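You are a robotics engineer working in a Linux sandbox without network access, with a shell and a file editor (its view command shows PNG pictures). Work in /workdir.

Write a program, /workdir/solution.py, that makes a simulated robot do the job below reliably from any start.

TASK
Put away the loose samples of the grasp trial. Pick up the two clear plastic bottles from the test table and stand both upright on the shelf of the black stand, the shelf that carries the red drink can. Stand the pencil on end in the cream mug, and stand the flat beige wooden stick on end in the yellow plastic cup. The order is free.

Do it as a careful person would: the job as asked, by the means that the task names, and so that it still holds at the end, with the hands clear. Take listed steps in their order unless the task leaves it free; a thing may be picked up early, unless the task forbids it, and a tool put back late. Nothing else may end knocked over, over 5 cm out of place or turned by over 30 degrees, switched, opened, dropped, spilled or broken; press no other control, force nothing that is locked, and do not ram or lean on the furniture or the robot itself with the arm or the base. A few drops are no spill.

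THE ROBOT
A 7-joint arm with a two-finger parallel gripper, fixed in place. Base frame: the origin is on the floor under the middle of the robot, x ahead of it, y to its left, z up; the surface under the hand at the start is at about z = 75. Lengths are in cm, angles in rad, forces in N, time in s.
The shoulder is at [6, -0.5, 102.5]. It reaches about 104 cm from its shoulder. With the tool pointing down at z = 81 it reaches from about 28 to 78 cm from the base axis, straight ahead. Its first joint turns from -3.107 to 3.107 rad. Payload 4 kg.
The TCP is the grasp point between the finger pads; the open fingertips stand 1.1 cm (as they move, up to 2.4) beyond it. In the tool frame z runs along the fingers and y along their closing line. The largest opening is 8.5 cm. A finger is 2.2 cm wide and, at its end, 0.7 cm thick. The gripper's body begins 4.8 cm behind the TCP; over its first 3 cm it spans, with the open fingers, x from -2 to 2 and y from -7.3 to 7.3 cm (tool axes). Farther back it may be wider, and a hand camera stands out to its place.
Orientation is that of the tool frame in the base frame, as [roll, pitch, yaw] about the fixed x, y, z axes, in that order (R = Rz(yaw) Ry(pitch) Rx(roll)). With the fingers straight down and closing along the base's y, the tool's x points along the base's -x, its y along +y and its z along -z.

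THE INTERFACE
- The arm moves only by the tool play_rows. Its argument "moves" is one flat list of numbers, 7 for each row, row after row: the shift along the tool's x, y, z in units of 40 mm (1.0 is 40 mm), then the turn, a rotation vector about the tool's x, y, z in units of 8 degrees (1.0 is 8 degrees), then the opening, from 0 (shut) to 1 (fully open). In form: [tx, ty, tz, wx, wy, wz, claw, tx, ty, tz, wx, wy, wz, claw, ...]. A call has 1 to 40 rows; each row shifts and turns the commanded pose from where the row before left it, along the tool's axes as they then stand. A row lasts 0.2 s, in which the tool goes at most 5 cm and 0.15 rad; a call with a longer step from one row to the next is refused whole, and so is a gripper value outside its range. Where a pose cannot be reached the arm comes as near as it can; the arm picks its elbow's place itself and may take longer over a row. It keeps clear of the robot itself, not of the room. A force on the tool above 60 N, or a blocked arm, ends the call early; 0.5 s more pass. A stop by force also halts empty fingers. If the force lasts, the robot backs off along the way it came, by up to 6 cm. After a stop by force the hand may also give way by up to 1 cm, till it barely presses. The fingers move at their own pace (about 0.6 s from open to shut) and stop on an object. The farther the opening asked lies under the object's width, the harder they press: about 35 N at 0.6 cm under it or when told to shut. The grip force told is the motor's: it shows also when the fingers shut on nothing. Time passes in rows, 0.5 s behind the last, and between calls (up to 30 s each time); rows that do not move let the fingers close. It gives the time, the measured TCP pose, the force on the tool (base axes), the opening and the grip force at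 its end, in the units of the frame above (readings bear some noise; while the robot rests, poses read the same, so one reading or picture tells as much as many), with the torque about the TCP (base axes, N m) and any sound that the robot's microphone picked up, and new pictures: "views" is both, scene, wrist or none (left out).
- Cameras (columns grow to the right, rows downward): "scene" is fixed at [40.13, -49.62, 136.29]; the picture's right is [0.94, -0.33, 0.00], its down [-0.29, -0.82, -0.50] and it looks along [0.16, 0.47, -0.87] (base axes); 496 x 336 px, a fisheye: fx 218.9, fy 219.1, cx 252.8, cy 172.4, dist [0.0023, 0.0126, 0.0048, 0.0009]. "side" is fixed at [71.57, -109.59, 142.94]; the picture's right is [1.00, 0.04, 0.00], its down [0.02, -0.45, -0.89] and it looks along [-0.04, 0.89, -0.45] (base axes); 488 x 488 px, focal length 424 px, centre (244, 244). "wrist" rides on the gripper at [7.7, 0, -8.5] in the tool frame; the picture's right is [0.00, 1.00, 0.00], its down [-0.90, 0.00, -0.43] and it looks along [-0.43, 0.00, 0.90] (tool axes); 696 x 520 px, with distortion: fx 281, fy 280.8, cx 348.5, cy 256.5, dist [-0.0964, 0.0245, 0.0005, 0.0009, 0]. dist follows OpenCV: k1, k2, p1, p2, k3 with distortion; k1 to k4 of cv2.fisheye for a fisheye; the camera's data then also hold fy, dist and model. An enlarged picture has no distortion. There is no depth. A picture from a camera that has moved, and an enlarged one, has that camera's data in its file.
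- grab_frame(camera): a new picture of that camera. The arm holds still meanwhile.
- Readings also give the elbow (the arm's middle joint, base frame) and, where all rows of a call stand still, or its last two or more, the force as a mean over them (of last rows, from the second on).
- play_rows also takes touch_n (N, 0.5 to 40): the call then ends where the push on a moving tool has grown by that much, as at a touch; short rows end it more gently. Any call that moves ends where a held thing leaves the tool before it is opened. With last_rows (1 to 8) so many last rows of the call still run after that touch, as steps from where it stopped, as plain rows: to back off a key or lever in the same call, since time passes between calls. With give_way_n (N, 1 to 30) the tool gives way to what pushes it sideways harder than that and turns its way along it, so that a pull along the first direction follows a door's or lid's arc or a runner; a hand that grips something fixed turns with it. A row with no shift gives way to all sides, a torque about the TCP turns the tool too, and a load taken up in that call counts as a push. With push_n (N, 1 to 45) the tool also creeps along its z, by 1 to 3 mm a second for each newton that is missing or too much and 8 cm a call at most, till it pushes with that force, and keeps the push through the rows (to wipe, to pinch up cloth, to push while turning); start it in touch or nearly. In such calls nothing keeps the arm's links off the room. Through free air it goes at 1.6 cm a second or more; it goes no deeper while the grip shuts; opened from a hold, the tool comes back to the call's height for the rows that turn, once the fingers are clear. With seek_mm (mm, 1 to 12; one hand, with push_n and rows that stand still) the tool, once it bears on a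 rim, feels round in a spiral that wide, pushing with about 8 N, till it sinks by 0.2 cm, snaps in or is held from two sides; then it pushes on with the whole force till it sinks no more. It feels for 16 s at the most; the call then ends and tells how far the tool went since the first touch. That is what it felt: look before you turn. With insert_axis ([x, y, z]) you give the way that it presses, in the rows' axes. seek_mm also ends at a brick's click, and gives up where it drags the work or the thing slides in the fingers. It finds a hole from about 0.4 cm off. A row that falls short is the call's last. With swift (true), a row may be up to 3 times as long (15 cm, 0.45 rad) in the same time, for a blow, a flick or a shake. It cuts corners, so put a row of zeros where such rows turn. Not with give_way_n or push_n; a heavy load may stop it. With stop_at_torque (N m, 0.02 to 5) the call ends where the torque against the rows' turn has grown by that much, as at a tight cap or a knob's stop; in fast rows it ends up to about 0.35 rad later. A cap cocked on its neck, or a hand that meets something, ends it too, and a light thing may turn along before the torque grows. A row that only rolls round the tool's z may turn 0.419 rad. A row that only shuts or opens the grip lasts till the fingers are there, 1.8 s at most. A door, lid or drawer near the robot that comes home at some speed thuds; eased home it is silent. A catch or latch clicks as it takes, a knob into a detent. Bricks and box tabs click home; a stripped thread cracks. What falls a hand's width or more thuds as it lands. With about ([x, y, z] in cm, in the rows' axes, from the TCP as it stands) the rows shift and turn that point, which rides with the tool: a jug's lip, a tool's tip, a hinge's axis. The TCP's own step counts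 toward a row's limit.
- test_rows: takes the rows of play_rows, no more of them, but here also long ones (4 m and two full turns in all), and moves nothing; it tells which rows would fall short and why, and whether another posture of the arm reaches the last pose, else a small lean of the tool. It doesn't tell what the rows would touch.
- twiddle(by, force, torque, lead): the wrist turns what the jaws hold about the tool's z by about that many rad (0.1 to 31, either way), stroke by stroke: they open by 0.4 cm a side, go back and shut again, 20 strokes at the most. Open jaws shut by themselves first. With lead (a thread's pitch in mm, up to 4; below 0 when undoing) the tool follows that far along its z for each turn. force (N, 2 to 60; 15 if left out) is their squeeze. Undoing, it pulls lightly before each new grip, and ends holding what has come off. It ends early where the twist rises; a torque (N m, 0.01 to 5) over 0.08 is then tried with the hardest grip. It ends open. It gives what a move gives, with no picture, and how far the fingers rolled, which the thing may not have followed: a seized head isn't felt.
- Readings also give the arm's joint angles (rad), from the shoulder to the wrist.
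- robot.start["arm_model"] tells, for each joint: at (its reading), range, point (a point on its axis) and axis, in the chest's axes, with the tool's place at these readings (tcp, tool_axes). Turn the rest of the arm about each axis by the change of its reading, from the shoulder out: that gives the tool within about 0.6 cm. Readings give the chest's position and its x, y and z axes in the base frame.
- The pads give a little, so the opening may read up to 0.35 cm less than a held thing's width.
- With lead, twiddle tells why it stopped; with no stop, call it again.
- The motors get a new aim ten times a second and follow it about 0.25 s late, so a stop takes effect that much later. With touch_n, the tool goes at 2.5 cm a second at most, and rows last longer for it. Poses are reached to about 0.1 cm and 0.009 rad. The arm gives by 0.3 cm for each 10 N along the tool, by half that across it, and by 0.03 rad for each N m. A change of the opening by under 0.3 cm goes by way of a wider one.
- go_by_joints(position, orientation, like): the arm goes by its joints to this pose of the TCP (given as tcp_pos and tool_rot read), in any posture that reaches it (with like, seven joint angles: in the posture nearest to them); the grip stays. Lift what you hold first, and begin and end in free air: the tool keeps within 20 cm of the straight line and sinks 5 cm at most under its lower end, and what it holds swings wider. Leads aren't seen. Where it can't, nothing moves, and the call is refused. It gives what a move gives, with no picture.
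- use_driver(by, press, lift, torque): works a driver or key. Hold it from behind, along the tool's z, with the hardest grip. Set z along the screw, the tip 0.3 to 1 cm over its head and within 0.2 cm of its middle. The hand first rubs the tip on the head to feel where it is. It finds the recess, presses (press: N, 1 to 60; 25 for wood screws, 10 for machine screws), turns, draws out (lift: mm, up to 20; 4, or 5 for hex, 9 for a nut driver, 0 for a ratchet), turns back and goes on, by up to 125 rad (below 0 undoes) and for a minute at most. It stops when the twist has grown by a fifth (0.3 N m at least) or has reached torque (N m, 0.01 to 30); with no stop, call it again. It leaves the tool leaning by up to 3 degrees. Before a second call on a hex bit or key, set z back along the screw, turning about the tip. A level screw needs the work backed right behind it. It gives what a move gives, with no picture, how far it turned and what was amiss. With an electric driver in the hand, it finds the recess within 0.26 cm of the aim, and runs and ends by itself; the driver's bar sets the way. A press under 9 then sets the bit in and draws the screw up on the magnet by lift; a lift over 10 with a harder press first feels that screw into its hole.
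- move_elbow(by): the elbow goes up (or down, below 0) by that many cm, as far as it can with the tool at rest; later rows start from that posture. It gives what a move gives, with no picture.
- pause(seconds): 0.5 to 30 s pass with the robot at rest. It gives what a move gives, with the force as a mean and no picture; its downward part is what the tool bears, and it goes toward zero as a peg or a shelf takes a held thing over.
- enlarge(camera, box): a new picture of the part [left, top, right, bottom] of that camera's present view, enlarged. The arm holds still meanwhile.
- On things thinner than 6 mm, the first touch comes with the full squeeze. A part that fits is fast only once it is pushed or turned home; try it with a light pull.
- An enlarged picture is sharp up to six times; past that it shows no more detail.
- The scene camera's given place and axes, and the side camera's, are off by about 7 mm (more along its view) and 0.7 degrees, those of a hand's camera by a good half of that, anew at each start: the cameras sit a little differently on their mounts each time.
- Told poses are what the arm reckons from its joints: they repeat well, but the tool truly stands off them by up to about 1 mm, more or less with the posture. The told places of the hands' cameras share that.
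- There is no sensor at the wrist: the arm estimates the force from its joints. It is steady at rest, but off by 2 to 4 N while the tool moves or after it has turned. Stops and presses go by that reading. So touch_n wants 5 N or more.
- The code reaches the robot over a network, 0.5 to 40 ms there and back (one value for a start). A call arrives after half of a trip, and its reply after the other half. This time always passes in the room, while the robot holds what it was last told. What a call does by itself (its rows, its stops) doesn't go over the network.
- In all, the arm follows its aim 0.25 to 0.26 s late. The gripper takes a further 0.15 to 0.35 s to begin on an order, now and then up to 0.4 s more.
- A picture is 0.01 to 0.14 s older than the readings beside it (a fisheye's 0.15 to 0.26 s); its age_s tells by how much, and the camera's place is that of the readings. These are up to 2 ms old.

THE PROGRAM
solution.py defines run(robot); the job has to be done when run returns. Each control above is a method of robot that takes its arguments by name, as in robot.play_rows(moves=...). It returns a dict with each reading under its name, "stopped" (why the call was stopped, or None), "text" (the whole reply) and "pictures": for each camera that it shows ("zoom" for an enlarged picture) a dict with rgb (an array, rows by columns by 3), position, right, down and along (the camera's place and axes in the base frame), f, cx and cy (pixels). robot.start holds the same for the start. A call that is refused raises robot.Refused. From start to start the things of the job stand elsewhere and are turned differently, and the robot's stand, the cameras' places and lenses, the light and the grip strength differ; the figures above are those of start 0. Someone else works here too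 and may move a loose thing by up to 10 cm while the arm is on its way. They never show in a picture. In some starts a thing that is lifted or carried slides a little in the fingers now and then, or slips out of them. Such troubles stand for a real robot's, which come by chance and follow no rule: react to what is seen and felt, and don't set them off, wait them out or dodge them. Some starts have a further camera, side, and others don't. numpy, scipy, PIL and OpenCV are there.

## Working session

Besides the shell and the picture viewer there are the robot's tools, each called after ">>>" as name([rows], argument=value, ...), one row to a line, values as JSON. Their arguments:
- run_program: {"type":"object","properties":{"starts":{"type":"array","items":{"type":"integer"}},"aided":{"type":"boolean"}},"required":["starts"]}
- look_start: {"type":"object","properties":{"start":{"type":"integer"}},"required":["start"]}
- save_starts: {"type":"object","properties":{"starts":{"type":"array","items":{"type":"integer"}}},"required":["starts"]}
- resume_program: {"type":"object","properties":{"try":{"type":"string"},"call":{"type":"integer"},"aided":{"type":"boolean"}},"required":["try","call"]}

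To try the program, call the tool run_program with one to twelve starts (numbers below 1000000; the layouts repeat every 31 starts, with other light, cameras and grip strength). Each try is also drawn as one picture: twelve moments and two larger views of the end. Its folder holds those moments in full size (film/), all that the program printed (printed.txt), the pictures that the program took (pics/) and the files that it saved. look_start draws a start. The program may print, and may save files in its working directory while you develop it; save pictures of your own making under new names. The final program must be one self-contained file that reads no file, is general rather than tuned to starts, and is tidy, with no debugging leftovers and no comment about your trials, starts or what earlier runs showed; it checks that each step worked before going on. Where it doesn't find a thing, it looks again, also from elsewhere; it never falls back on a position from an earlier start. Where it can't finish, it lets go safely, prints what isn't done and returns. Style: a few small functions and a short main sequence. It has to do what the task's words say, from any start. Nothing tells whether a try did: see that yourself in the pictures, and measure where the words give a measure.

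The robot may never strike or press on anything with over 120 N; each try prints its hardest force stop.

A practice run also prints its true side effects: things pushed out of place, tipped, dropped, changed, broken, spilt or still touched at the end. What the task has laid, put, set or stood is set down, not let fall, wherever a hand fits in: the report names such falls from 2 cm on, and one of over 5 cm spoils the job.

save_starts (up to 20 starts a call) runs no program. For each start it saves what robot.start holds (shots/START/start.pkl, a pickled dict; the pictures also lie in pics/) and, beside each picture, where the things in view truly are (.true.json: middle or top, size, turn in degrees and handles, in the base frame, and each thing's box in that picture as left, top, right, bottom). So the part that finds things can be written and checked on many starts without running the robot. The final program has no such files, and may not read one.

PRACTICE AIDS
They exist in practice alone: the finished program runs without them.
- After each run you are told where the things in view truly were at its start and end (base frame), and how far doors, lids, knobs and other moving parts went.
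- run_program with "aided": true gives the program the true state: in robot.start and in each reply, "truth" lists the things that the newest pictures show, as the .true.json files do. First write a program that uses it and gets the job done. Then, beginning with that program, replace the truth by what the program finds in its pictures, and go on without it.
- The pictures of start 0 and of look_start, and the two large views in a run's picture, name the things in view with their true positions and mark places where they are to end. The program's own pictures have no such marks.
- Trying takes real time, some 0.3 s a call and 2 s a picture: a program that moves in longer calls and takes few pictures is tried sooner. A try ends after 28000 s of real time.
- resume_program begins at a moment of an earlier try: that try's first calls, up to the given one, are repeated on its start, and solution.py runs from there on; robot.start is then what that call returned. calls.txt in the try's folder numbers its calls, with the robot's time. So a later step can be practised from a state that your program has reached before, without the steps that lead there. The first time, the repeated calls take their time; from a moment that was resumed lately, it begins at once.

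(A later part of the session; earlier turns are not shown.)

```bash
cd /workdir && ls && cat build.sh && cat parts/a_motion.py
```

```text
build.sh
cam.py
core.py
data.py
kin.py
o1.txt
parts
pics
runs
shots
solution.py
start0
summ.py
t1.py
t2.py
t_cal.py
t_cap.py
t_col.py
t_kin.py
t_lab.py
t_look.py
t_map.py
t_place.py
t_plan.py
t_see.py
tools.py
truthlib.py
#!/bin/sh
cd /workdir
cat parts/a_motion.py parts/b_sight.py parts/c_task.py > core.py
cp core.py solution.py
[ "$1" = dev ] && sed -e '/#TRUTHLIB/r truthlib.py' parts/dev.py >> solution.py
python3 -c "import core"
"""Put away the grasp samples: bottles onto the shelf, pencil into the mug, stick into the cup.

Lengths are in cm and poses are 4x4 matrices in the base frame. A sample's own frame has its
origin in its middle and its z along its length, towards the end that is to be on top.
"""
import itertools
from collections import namedtuple

import cv2
import numpy as np
from scipy import ndimage, optimize
from scipy.sparse.csgraph import shortest_path
from scipy.spatial.transform import Rotation

UP = np.array([0.0, 0.0, 1.0])
TABLE = 75.0
SHELF = TABLE + 25.6
CAP_WIDTH = 3.1


def lathe(*profile):
    """Points on a solid of revolution, from (z, radius) pairs."""
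    angles = np.radians(range(0, 360, 10))
    return np.array([(r * np.cos(a), r * np.sin(a), z) for z, r in profile for a in angles])


def box(*size):
    return np.array(list(itertools.product((-0.5, 0.5), repeat=3))) * size


# A thing is known in pictures by the outline of its coloured part (shape), which stands out
# from the surroundings by a step in one of the tints of View.
Thing = namedtuple("Thing", "name length width height shape tint step")
BOTTLE = Thing("bottle", 20.3, 6.4, 6.2, lathe((-0.3, 3.15), (3.8, 3.15)), "cyan", 0.13)
PENCIL = Thing("pencil", 15.7, 0.9, 0.9, lathe((-7.6, 0.45), (7.6, 0.45)), "yellow", 0.22)
STICK = Thing("stick", 14.6, 2.2, 1.8, box(1.8, 2.2, 14.6), "beige", 0.08)
MUG = Thing("mug", 9.5, 7.8, 7.8, lathe((-4.7, 3.6), (4.75, 3.85)), "beige", 0.08)
CUP = Thing("cup", 10.0, 7.3, 7.3, lathe((-5, 2.7), (5, 3.65)), "yellow", 0.45)
CAN = Thing("can", 12.2, 6.6, 6.6, lathe((-4.3, 3.2), (5.6, 3.2)), "red", 0.3)
WALL = Thing("end wall", 30.0, 41.3, 41.3, box(41.3, 0, 30), "black", 0.6)
WALL_EDGE = Thing("top edge of the end wall", 30.0, 1.3, 0.0, box(0, 1.3, 30), "white", 0.8)
VESSELS, VESSEL_FLOOR = {PENCIL.name: MUG, STICK.name: CUP}, 0.55

HOVER = 11.0
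UPPER_ARM, FOREARM, HAND, FULL_OPENING = 42.07, 31.44, 30.95, 8.5

# An obstacle: a rectangle with a rounded margin, solid from the floor up to its top.
Prism = namedtuple("Prism", "centre top radius heading half", defaults=(0.0, 0.0, (0.0, 0.0)))


class Setback(Exception):
    """A step did not work out, so that the state of things has to be looked at anew."""


# ---------------------------------------------------------------- geometry

def unit(v):
    return v / np.linalg.norm(v, axis=-1, keepdims=True)


def pose(position=(0, 0, 0), z=UP, x=(1, 0, 0)):
    """The pose with this z axis, and its x axis as near as can be to the one given."""
    z = unit(np.asarray(z, float))
    y = unit(np.cross(z, x))
    return np.vstack([np.column_stack([np.cross(y, z), y, z, position]), [0, 0, 0, 1]])


def turn(axis, degrees):
    result = np.eye(4)
    result[:3, :3] = Rotation.from_euler(axis, degrees, degrees=True).as_matrix()
    return result


def shift(x=0.0, y=0.0, z=0.0):
    result = np.eye(4)
    result[:3, 3] = x, y, z
    return result


def nudge(twists):
    """The poses for rows of a shift and a rotation vector in degrees."""
    result = np.tile(np.eye(4), (*np.shape(twists)[:-1], 1, 1))
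    result[..., :3, :3] = Rotation.from_rotvec(twists[..., 3:], degrees=True).as_matrix()
    result[..., :3, 3] = twists[..., :3]
    return result


def apply(frame, points):
    return np.asarray(points) @ frame[:3, :3].T + frame[:3, 3]


def apart(a, b):
    return np.linalg.norm(a[:3, 3] - b[:3, 3])


def distance(prism, points):
    """How far the points are outside the prism (below zero inside it)."""
    offset = points[..., 0] - prism.centre[0] + 1j * (points[..., 1] - prism.centre[1])
    offset = offset * np.exp(-1j * prism.heading)
    beyond = abs(offset.real) - prism.half[0], abs(offset.imag) - prism.half[1]

    def combined(a, b):
        return np.hypot(a.clip(0), b.clip(0)) + np.maximum(a, b).clip(None, 0)
    return combined(combined(*beyond) - prism.radius, points[..., 2] - prism.top)


def block(frame, xs, ys, height):
    """The obstacle that stands on the table over these ranges of a level frame."""
    return Prism(apply(frame, (np.mean(xs), np.mean(ys), 0)), TABLE + height, 0,
                 np.arctan2(frame[1, 0], frame[0, 0]), (np.ptp(xs) / 2, np.ptp(ys) / 2))


def fingertip(opening):
    """How far the fingertips stand beyond the TCP."""
    return np.interp(opening, [0, 3, 5, 6.4, FULL_OPENING], [2.4, 2.35, 2.1, 1.8, 1.1])


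def hand_balls(opening, sample=None, hold=None):
    """Balls (x, y, z, radius in the tool frame) that cover the hand and what it holds."""
    half, tip = opening / 2, fingertip(opening)
    balls = [(8.1, 0, -9.8, 2), (-4.1, 0, -10.1, 2.3)] + [(0, 0, -z, 4) for z in range(9, 30, 4)]
    for side in (-1, 1):
        balls += [(x, side * (half + 0.35), tip - z, 0.7) for x in (-0.6, 0.6) for z in (0.5, 1.7)]
        balls += [(0, side * (half + 0.5), tip - 3.2, 1.3), (0, side * (half + 1.6), tip - 5, 1.8),
                  (0, side * (4.2 + half / 5), -7.5, 2.2), (5.7, side * 2.7, -15, 2.5)]
    if sample:
        reach = (sample.length - sample.width / 2) / 2
        balls += [(*apply(np.linalg.inv(hold), UP * z), sample.width / 2)
                  for z in np.linspace(-reach, reach, 7)]
    return np.array(balls)


# ---------------------------------------------------------------- planning

class Planner:
    """Chooses postures and paths of the arm that keep clear of obstacles."""

    SWIVELS = np.radians(np.arange(-75, 76, 15))

    def __init__(self, start):
        joints = np.array(start["arm_model"]["point"]) + start["chest position"]
        self.shoulder = np.append(joints[0, :2], joints[1, 2])
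        self.low, self.high = np.array(start["arm_model"]["range"]).T
        self.mast = Prism(self.shoulder + (-11, 18, 0), 165, 7)
        self.random = np.random.default_rng(0)

    def forward(self, q):
        """Elbow, wrist, TCP and tool axes for each row of joint angles."""
        upper = Rotation.from_euler("ZYZ", q[:, :3] * (1, 1, -1))
        fore = upper * Rotation.from_euler("Y", q[:, 3:4])
        axes = (fore * Rotation.from_euler("ZYZ", q[:, 4:] * (-1, 1, -1) + UP * np.pi)).as_matrix()
        elbow = self.shoulder + upper.apply(UP) * UPPER_ARM
        wrist = elbow + fore.apply(UP) * FOREARM
        return elbow, wrist, wrist + axes[:, :, 2] * HAND, axes

    def postures(self, poses):
        """Joint angles for each pose, by elbow swivel and wrist flip; nan when out of reach."""
        poses = poses[:, None]
        wrist = poses[..., :3, 3] - poses[..., :3, 2] * HAND - self.shoulder
        span = np.linalg.norm(wrist, axis=-1, keepdims=True)
        along = (span ** 2 + UPPER_ARM ** 2 - FOREARM ** 2) / (2 * span)
        left = unit(np.cross(UP, wrist))
        out = (np.cos(self.SWIVELS)[:, None] * np.cross(wrist / span, left)
               + np.sin(self.SWIVELS)[:, None] * left)
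        elbow = wrist / span * along + out * np.sqrt((UPPER_ARM ** 2 - along ** 2).clip(0))
        hinge = np.cross(out, wrist / span)
        upper, fore = (np.stack([np.cross(hinge, z), hinge, z], -1)
                       for z in (unit(elbow), unit(wrist - elbow)))

        def angles(m):
            return np.stack([np.arctan2(m[..., 1, 2], m[..., 0, 2]),
                             np.arccos(m[..., 2, 2].clip(-1, 1)),
                             np.arctan2(m[..., 2, 1], -m[..., 2, 0])], -1)
        bend = np.arccos((upper[..., 2] * fore[..., 2]).sum(-1, keepdims=True).clip(-1, 1))
        hand = angles(fore.swapaxes(-1, -2) @ poses[..., :3, :3]) * (-1, 1, -1) + UP * np.pi
        q = np.concatenate([angles(upper) * (1, 1, -1), bend, hand], -1)
        q = np.concatenate([q, q * (1, 1, 1, 1, 1, -1, 1) + (0, 0, 0, 0, np.pi, 0, np.pi)], 1)
        return np.where(span < UPPER_ARM + FOREARM, (q + np.pi) % (2 * np.pi) - np.pi, np.nan)

    def clearance(self, q, balls, obstacles):
        """For each posture, the gap to each obstacle, to the robot itself and to the table."""
        elbow, wrist, tcp, axes = self.forward(q)
        steps = np.linspace(0, 1, 7)[:, None]
        forearm = elbow[:, None] + steps * (wrist - elbow)[:, None]
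        upper_arm = self.shoulder + (1.4 * steps - 0.4) * (elbow - self.shoulder)[:, None]
        points = np.concatenate([tcp[:, None] + balls[:, :3] @ axes.swapaxes(1, 2), forearm], 1)
        radii = np.append(balls[:, 3], np.linspace(7, 6, 7))
        gaps = [(distance(prism, points) - radii).min(1) for prism in [self.mast, *obstacles]]
        gaps.append(np.linalg.norm(upper_arm - tcp[:, None], axis=2).min(1) - 18)
        gaps.append((distance(Prism(self.shoulder, self.shoulder[2] + 8, 6), points) - radii).min(1))
        bulky = np.append(balls[:, 2] < -7, np.ones(7, bool))
        gaps.append((points[:, bulky, 2] - radii[bulky]).min(1) - TABLE - 2)
        return np.transpose(gaps)

    def rate(self, strokes, balls, obstacles, near):
        """The cost of each stroke (a row of poses), and the best posture to begin it in."""
        strokes = np.array(strokes)
        q = self.postures(strokes.reshape(-1, 4, 4)).reshape(*strokes.shape[:2], -1, 7)
        q = q.swapaxes(1, 2)
        slack = np.minimum(q - self.low, self.high - q).min((2, 3))
        usable = (slack > 0.08) & (abs(np.diff(q, axis=2)).max((2, 3), initial=0) < 1)
        cost = np.full(usable.shape, np.inf)
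        if usable.any():
            gap = self.clearance(q[usable].reshape(-1, 7), balls, obstacles)
            gap = gap.reshape(usable.sum(), strokes.shape[1], -1).min(1)
            cost[usable] = np.where(gap > 0.4, 6 / gap.clip(0.4, 6) - 1, np.inf).sum(1)
            cost[usable] += 0.3 / slack[usable].clip(0, 0.5)
            cost[usable] += 0.15 * np.linalg.norm(q[usable][:, 0] - near, axis=1)
            cost[usable] += np.interp(q[usable][..., 5].min(1), [-0.5, 0, 0.5], [2, 4, 0])
            cost += 0.5 * np.tile(self.SWIVELS, 2) ** 2
        return cost.min(1), q[np.arange(len(q)), cost.argmin(1), 0]

    def path(self, start, goal, balls, obstacles):
        """Postures from start to goal with free straight legs between them (a lazy roadmap)."""
        ends = np.array([start, goal])
        obstacles = [*obstacles, Prism((0, 0), TABLE + 4, 300)]
        end_gaps = self.clearance(ends, balls, obstacles) - 0.3
        end_tcps = self.forward(ends)[2]

        chord = np.linspace(*end_tcps, 20)

        def free(q):
            away = abs(q[:, None] - ends).max(2)
            wanted = (end_gaps + 5 * away[..., None]).min(1).clip(None, 4)
            tcp = self.forward(q)[2]
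            on_course = np.linalg.norm(tcp[:, None] - chord, axis=2).min(1) < leeway
            over_table = tcp[:, 0] > min(end_tcps[:, 0].min() - 2, 28)
            return (self.clearance(q, balls, obstacles) > wanted).all(1) & on_course & over_table

        for spread, leeway in ((0.2, 14), (0.3, 20), (0.4, 30), (0.6, 100)):
            nodes = start + self.random.random((1500, 1)) * (goal - start)
            nodes += self.random.normal(0, spread, nodes.shape)
            nodes = nodes.clip(self.low + 0.15, self.high - 0.15)
            nodes = np.vstack([ends, nodes[free(nodes)][:200]])
            marks = np.hstack([nodes, self.forward(nodes)[2] / 12])
            lengths = np.linalg.norm(marks[:, None] - marks, axis=2) ** 1.1 + 0.1
            for _ in range(500):
                towards = shortest_path(lengths, indices=1, return_predecessors=True)[1]
                if towards[0] < 0:
                    break
                route = [0]
                while route[-1] != 1:
                    a, b = route[-1], towards[route[-1]]
                    if not free(np.linspace(nodes[a], nodes[b], 50)).all():
                        lengths[a, b] = lengths[b, a] = 0
                        break
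                    route.append(b)
                else:
                    return nodes[route]
        raise Setback("no free path for the arm")


# ---------------------------------------------------------------- moving

class Arm:
    """The robot's controls, in terms of poses."""

    def __init__(self, robot):
        self.robot, self.planner = robot, Planner(robot.start)
        self.opening, self.origin = FULL_OPENING, None
        self.read(robot.start)

    def read(self, reply):
        self.tool = shift(*reply["tcp_pos"])
        self.tool[:3, :3] = Rotation.from_euler("xyz", reply["tool_rot"]).as_matrix()
        self.joints = np.array(reply["joint angles"])
        self.width = reply["gripper_width"]
        return reply["stopped"]

    def grip(self, opening):
        self.opening = opening
        self.read(self.robot.play_rows(moves=[0] * 6 + [opening / FULL_OPENING]))

    def holds(self):
        return self.opening == 0 and self.width > 0.4

    def line(self, goal, speed=8.0, **options):
        """Go straight towards a pose at about that speed (cm/s); tells whether it got there."""
        way = goal[:3, 3] - self.tool[:3, 3]
        spin = Rotation.from_matrix(self.tool[:3, :3].T @ goal[:3, :3]).as_rotvec(degrees=True)
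        count = min(40, 1 + int(max(np.linalg.norm(way) * 5 / speed, np.linalg.norm(spin) / 3)))
        turned = Rotation.from_rotvec(np.outer(range(count), spin / count), degrees=True)
        rows = [[*(way @ axes / count / 4), *(spin / count / 8), self.opening / FULL_OPENING]
                for axes in self.tool[:3, :3] @ turned.as_matrix()]
        held = self.holds()
        stopped = self.read(self.robot.play_rows(moves=np.ravel(rows).tolist(), **options))
        if held and not self.holds():
            raise Setback("it slipped out of the fingers")
        return not stopped and apart(self.tool, goal) < 0.8

    def go(self, goal):
        if not self.line(goal):
            raise Setback("the hand did not get where it was sent")

    def feel(self, goal, early, beyond=0.0):
        """Go to a pose or beyond it, till a touch; one may come at most that early."""
        way = unit(goal[:3, 3] - self.tool[:3, 3])
        for _ in range(2):
            if (apart(self.tool, goal) < early + 1
                    or self.line(shift(*-way * (early + 0.5)) @ goal, 2.5, touch_n=7)):
                self.line(shift(*way * beyond) @ goal, 1.0, touch_n=5.5)
            if (goal[:3, 3] - self.tool[:3, 3]) @ way < early:
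                return
            self.go(shift(*-way) @ self.tool)
        raise Setback("something is in the way")

    def swing(self, goal):
        """Go by the joints, in pieces short enough for the tool to keep near its straight line."""
        _, _, tcp, axes = self.planner.forward(np.linspace(self.joints, goal, 11))
        bulge = np.linalg.norm(tcp - np.linspace(tcp[0], tcp[-1], 11), axis=1).max()
        if bulge < 12 and tcp[:, 2].min() > min(tcp[0, 2], tcp[-1, 2]) - 3:
            try:
                stopped = self.read(self.robot.go_by_joints(
                    position=tcp[-1].tolist(), like=goal.tolist(),
                    orientation=Rotation.from_matrix(axes[-1]).as_euler("xyz").tolist()))
            except self.robot.Refused as refusal:
                if abs(goal - self.joints).max() < 0.1:
                    raise Setback(f"a move was refused: {refusal}")
            else:
                if stopped:
                    raise Setback(f"the arm stopped on its way: {stopped}")
                return
        self.swing((self.joints + goal) / 2)
        self.swing(goal)

    def rate(self, strokes, obstacles):
        balls = hand_balls(self.opening or self.width + 2)
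        return self.planner.rate(strokes, balls, obstacles, self.joints)

    def reaches(self, stroke, obstacles):
        return np.isfinite(self.rate([stroke], obstacles)[0][0])

    def begin(self, strokes, obstacles, penalties=0.0, load=(), avoid=()):
        """Travel to the first pose of the best of these strokes, and return its index."""
        costs, postures = self.rate(strokes, obstacles)
        best = np.argmin(costs + penalties)
        if not np.isfinite((costs + penalties)[best]):
            raise Setback("no clear posture of the arm reaches there")
        balls = hand_balls(self.width, *load)
        for goal in self.planner.path(self.joints, postures[best], balls, [*obstacles, *avoid])[1:]:
            self.swing(goal)
        return best

    def let_go(self):
        """Open the fingers, draw back along them and open fully."""
        self.origin = None
        if self.opening == 0:
            self.grip(min(max(self.width, 2) + 2, FULL_OPENING))
        self.line(self.tool @ shift(z=-8))
        self.grip(FULL_OPENING)
```

```bash
cd /workdir && cat parts/b_sight.py
```

```text
# ---------------------------------------------------------------- seeing

Match = namedtuple("Match", "score thing frame")
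SURE, LIKELY = 0.55, 0.38


class View:
    """A picture of the hand camera, in which things can be found."""

    def __init__(self, picture, white, mount=np.eye(4), low=0.17):
        self.dist = np.array(picture["dist"])
        self.lens = np.array([[picture["f"], 0, picture["cx"]],
                              [0, picture["fy"], picture["cy"]], [0, 0, 1]])
        self.camera = pose(picture["position"], picture["along"], picture["right"]) @ mount
        self.eye = self.camera[:3, 3]
        self.rgb = picture["rgb"][:int(picture["cy"] + low * picture["fy"])]  # above the fingers
        smooth = cv2.GaussianBlur(np.float32(self.rgb / white), (0, 0), 0.8)
        red, green, blue = cv2.split(np.log(smooth + 0.06))
        warmth, lit = red - blue, np.clip(2 * (green + 1.5), 0, 1)
        pale = 3 * (0.42 - cv2.dilate(warmth, np.ones((5, 5))))
        self.tints = {"yellow": warmth.clip(0) * lit,
                      "beige": np.minimum(warmth, pale).clip(0) * lit,
                      "cyan": np.minimum(green - red, -warmth).clip(0) * lit,
                      "red": red - green, "blue": blue - green, "dark": -green,
                      "black": -green.clip(-1.1),
                      "white": cv2.morphologyEx(green, cv2.MORPH_TOPHAT, np.ones((25, 25)))}

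    def project(self, points):
        """Pixels as complex numbers: column + 1j * row."""
        x, y, z = np.moveaxis((points - self.eye) @ self.camera[:3, :3], -1, 0)
        plain = (x + 1j * y) / z.clip(0.5)
        r2, tangential = abs(plain) ** 2, self.dist[3] + 1j * self.dist[2]
        bent = (plain * (1 + self.dist[0] * r2 + self.dist[1] * r2 ** 2)
                + 2 * tangential * r2 + np.conj(tangential) * plain ** 2)
        (fx, _, cx), (_, fy, cy), _ = self.lens
        return fx * bent.real + cx + 1j * (fy * bent.imag + cy)

    def rays(self, pixels):
        """Directions in the camera's own frame."""
        plain = cv2.undistortPoints(np.reshape(pixels, (-1, 1, 2)).astype(float), self.lens, self.dist)
        return unit(np.insert(plain[:, 0], 2, 1, axis=1))

    def tint_at(self, tint, points):
        pixels = self.project(points)
        return ndimage.map_coordinates(self.tints[tint], [pixels.imag, pixels.real], order=1,
                                       cval=np.nan)

    def probes(self, thing, frame):
        """Points just inside and just outside the thing's outline, in its own frame."""
        eye = apply(np.linalg.inv(frame), self.eye)
        pixels = self.project(apply(frame, thing.shape))
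        hull = cv2.convexHull(np.float32([pixels.real, pixels.imag]).T, returnPoints=False)[:, 0]
        corners = thing.shape[np.append(hull, hull[0])]
        arc = np.append(0, np.linalg.norm(np.diff(unit(corners - eye), axis=0), axis=1).cumsum())
        steps = np.linspace(0, arc[-1], 90, endpoint=False)
        rim = np.transpose([np.interp(steps, arc, c) for c in corners.T])
        if thing.name in (BOTTLE.name, CAN.name):  # the colour is a sleeve, seen on its near side
            front = unit(eye * (1, 1, 0))
            rim -= 2 * np.outer((rim @ front).clip(None, 0), front)
        outward = unit(np.cross(np.roll(rim, -1, 0) - np.roll(rim, 1, 0), rim - eye))
        gaps = np.multiply.outer((-1, 1), (0.2, 0.55, 1)) * min(0.45 * thing.width, 0.7)
        return rim + gaps[..., None, None] * outward

    def likeness(self, thing, frames):
        """For each of some like poses, the shares of the outline that stand out and are in view."""
        probes = self.probes(thing, frames[0]).reshape(-1, 3)
        points = probes @ frames[:, :3, :3].swapaxes(1, 2) + frames[:, None, :3, 3]
        tint = self.tint_at(thing.tint, points).reshape(len(frames), 2, -1)
        contrast = np.tanh((tint[:, 0] - tint[:, 1]) / thing.step * 1.5)
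        return np.array([np.nan_to_num(contrast).mean(1), np.isfinite(contrast).mean(1)])

    def profile(self, tint, frame, heights, radius):
        """The tint along the near side of a cylinder round this frame's z axis."""
        front = unit(apply(np.linalg.inv(frame), self.eye) * (1, 1, 0)) * radius
        arc = np.array([apply(turn("z", angle), front) for angle in range(-40, 41, 10)])
        tints = self.tint_at(tint, apply(frame, arc[:, None] + np.outer(heights, UP)))
        return np.nan_to_num(np.median(tints, axis=0))

    def find(self, thing, level, upright):
        """Matches for what might be this thing, lying or standing at that level."""
        centre, size = thing.shape.mean(0), np.ptp(thing.shape, axis=0).max()
        height = level + (thing.length / 2 + centre[2] if upright else thing.height / 2)
        spread = size / 8, size / 8, 0, 0, 0, 0 if upright else 130 / size
        tint = cv2.GaussianBlur(self.tints[thing.tint], (0, 0), 1) / thing.step
        for threshold in (0.8, 1.3, 2):
            mask = np.uint8(tint > threshold)
            for blob in cv2.findContours(mask, cv2.RETR_LIST, cv2.CHAIN_APPROX_NONE)[0]:
                if len(blob) < 40 or cv2.contourArea(blob, True) > -len(blob):
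                    continue
                rays = self.rays(blob) @ self.camera[:3, :3].T
                spots = self.eye + rays * (height - self.eye[2]) / rays[:, 2:].clip(None, -0.01)
                middle, sides, angle = cv2.minAreaRect(np.float32(spots[:, :2]))
                if middle[0] > 12 and np.hypot(*middle) < 130 and 0.3 < max(sides) / size < 3:
                    angle += 90 * ((sides[0] > sides[1]) == (thing is BOTTLE))
                    stance = turn("z", angle) @ turn("y", 0 if upright else 90)
                    yield fit([self], thing, shift(*middle, height) @ stance @ shift(*-centre), spread)


def fit(views, thing, frame, spread=(1.2, 1.2, 0, 0, 0, 6), pivot=None):
    """The best match near this pose, which is shifted and turned in the pivot's axes."""
    if pivot is None:
        pivot = shift(*apply(frame, thing.shape.mean(0)))
    offset, random = np.linalg.inv(pivot) @ frame, np.random.default_rng(0)
    twists = random.normal(0, spread, (400, 6)) * np.linspace(0, 1.5, 400)[:, None]
    for scale in 0.4 * 0.62 ** np.arange(7):
        frames = pivot @ nudge(twists) @ offset
        scores, in_view = sum(view.likeness(thing, frames) for view in views)
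        order = np.argsort(-scores)
        twists = np.repeat(twists[order[:8]], 10, axis=0)
        twists[1:] += random.normal(0, spread, (79, 6)) * scale
    return Match(scores[order[0]] / max(in_view[order[0]], 0.7), thing, frames[order[0]])


def groups(matches):
    """The good matches, gathered by place, with the best of each place first."""
    matches = sorted((m for m in matches if m.score > SURE), key=lambda m: -m.score)
    while matches:
        yield [m for m in matches if apart(m.frame, matches[0].frame) < 5]
        matches = [m for m in matches if apart(m.frame, matches[0].frame) >= 5]


def locate(views, thing, *stances):
    """Matches for a thing in any of these stances, first those that most views agree on."""
    matches = [group[0] for view in views
               for group in groups(m for stance in stances for m in view.find(thing, *stance))]
    ranked = sorted(groups(matches), key=lambda group: -sum(m.score - SURE for m in group))
    return [group[0] for group in ranked]


def cap_first(views, bottle):
    """The match of a bottle the right way round: the label is bluer at the end near the cap."""
    ends = sum(view.profile("blue", bottle.frame, (0.1, 3.6), 3.15) for view in views)
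    if ends[1] > ends[0] or bottle.frame[2, 2] > 0.5:
        return bottle
    return bottle._replace(frame=bottle.frame @ shift(*2 * BOTTLE.shape.mean(0)) @ turn("x", 180))


def by_cap(view, bottle):
    """Labels sit at various heights, so set a bottle's match by the dark line under its cap."""
    offsets = np.linspace(-1.1, 1.1, 45)
    below, line, *cap = (view.profile("dark", bottle.frame, z + offsets, CAP_WIDTH / 2)
                         for z in (8.45, 8.85, 9.25, 9.7))
    offset = offsets[np.argmax(3 * line - below - 2 * np.max(cap, axis=0))]
    thing = bottle.thing._replace(shape=bottle.thing.shape - UP * offset)
    return Match(bottle.score, thing, bottle.frame @ shift(z=offset))


def by_handle(views, mug):
    """The match of the mug, turned so that its x axis points to the handle."""
    handle = np.array([(5.3, 0, 3.0), (6.6, 0, 1.8), (7.1, 0, 0), (6.6, 0, -1.5)])
    frames = [mug.frame @ turn("z", angle) for angle in range(0, 360, 5)]
    points = np.array([apply(frame, handle) for frame in frames])
    votes = sum(np.nansum(view.tint_at(MUG.tint, points).clip(0, 0.12) - 0.06, 1) for view in views)
    return mug._replace(frame=frames[np.argmax(votes)])


def find_stand(views):
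    """The stand's frame: at the front foot of its near wall, x along the shelf and y into it."""
    walls = [fit(views, WALL, shift(z=-WALL.height / 2) @ edge.frame, (1, 2.5, 0, 0, 0, 2))
             for edge in locate(views, WALL_EDGE, (TABLE + WALL.height, False))[:4]]
    for wall in sorted(walls, key=lambda match: -match.score):
        if wall.score > LIKELY:
            centre, normal = wall.frame[:3, 3], wall.frame[:3, 1]
            return (pose(centre, UP, normal * np.sign(normal @ centre))
                    @ shift(0, -WALL.length / 2, -WALL.height / 2))
    return None


def stands_in(views, sample, vessel):
    """How well the top end of a sample is seen sticking out of a vessel."""
    end = sample._replace(shape=np.maximum(sample.shape, (-9, -9, sample.length / 2 - 4.5)),
                          step=1.5 * sample.step)
    foot = shift(*vessel.frame[:2, 3], TABLE + 0.5)
    return fit(views, end, foot @ shift(z=sample.length / 2), (0.7, 0.7, 0.3, 12, 12, 30), foot).score


def table_colour(pictures):
    pixels = np.vstack([picture["rgb"].reshape(-1, 3) for picture in pictures])
    return np.median(pixels[pixels[:, 1] >= np.percentile(pixels[:, 1], 80)], axis=0)


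def mount_error(views):
    """How the camera sits off its told place, such that rays to like features meet."""
    sift, features, pairs = cv2.SIFT_create(contrastThreshold=0.02), [], []
    for view in views:
        points, descriptors = sift.detectAndCompute(np.ascontiguousarray(view.rgb), None)
        if len(points) > 1:
            features.append((view.camera, view.rays([p.pt for p in points]), descriptors))
    for (a, rays_a, marks_a), (b, rays_b, marks_b) in itertools.combinations(features, 2):
        alike = [best for best, second in cv2.BFMatcher().knnMatch(marks_a, marks_b, k=2)
                 if best.distance < 0.7 * second.distance]
        pairs.append((a, rays_a[[m.queryIdx for m in alike]], b, rays_b[[m.trainIdx for m in alike]]))

    def misses(twist):
        result = [twist / 0.3]
        for a, rays_a, b, rays_b in pairs:
            step = np.linalg.inv(a @ nudge(twist)) @ b @ nudge(twist)
            rays_b = rays_b @ step[:3, :3].T
            normals = np.cross(unit(step[:3, 3]), [rays_a, rays_b])
            result.append(700 * (normals[0] * rays_b).sum(1) / np.sqrt((normals ** 2).sum((0, 2))))
        return np.concatenate(result)
    rough = optimize.least_squares(misses, np.zeros(6), loss="cauchy", f_scale=4).x
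    return nudge(optimize.least_squares(misses, rough, loss="cauchy").x)
```

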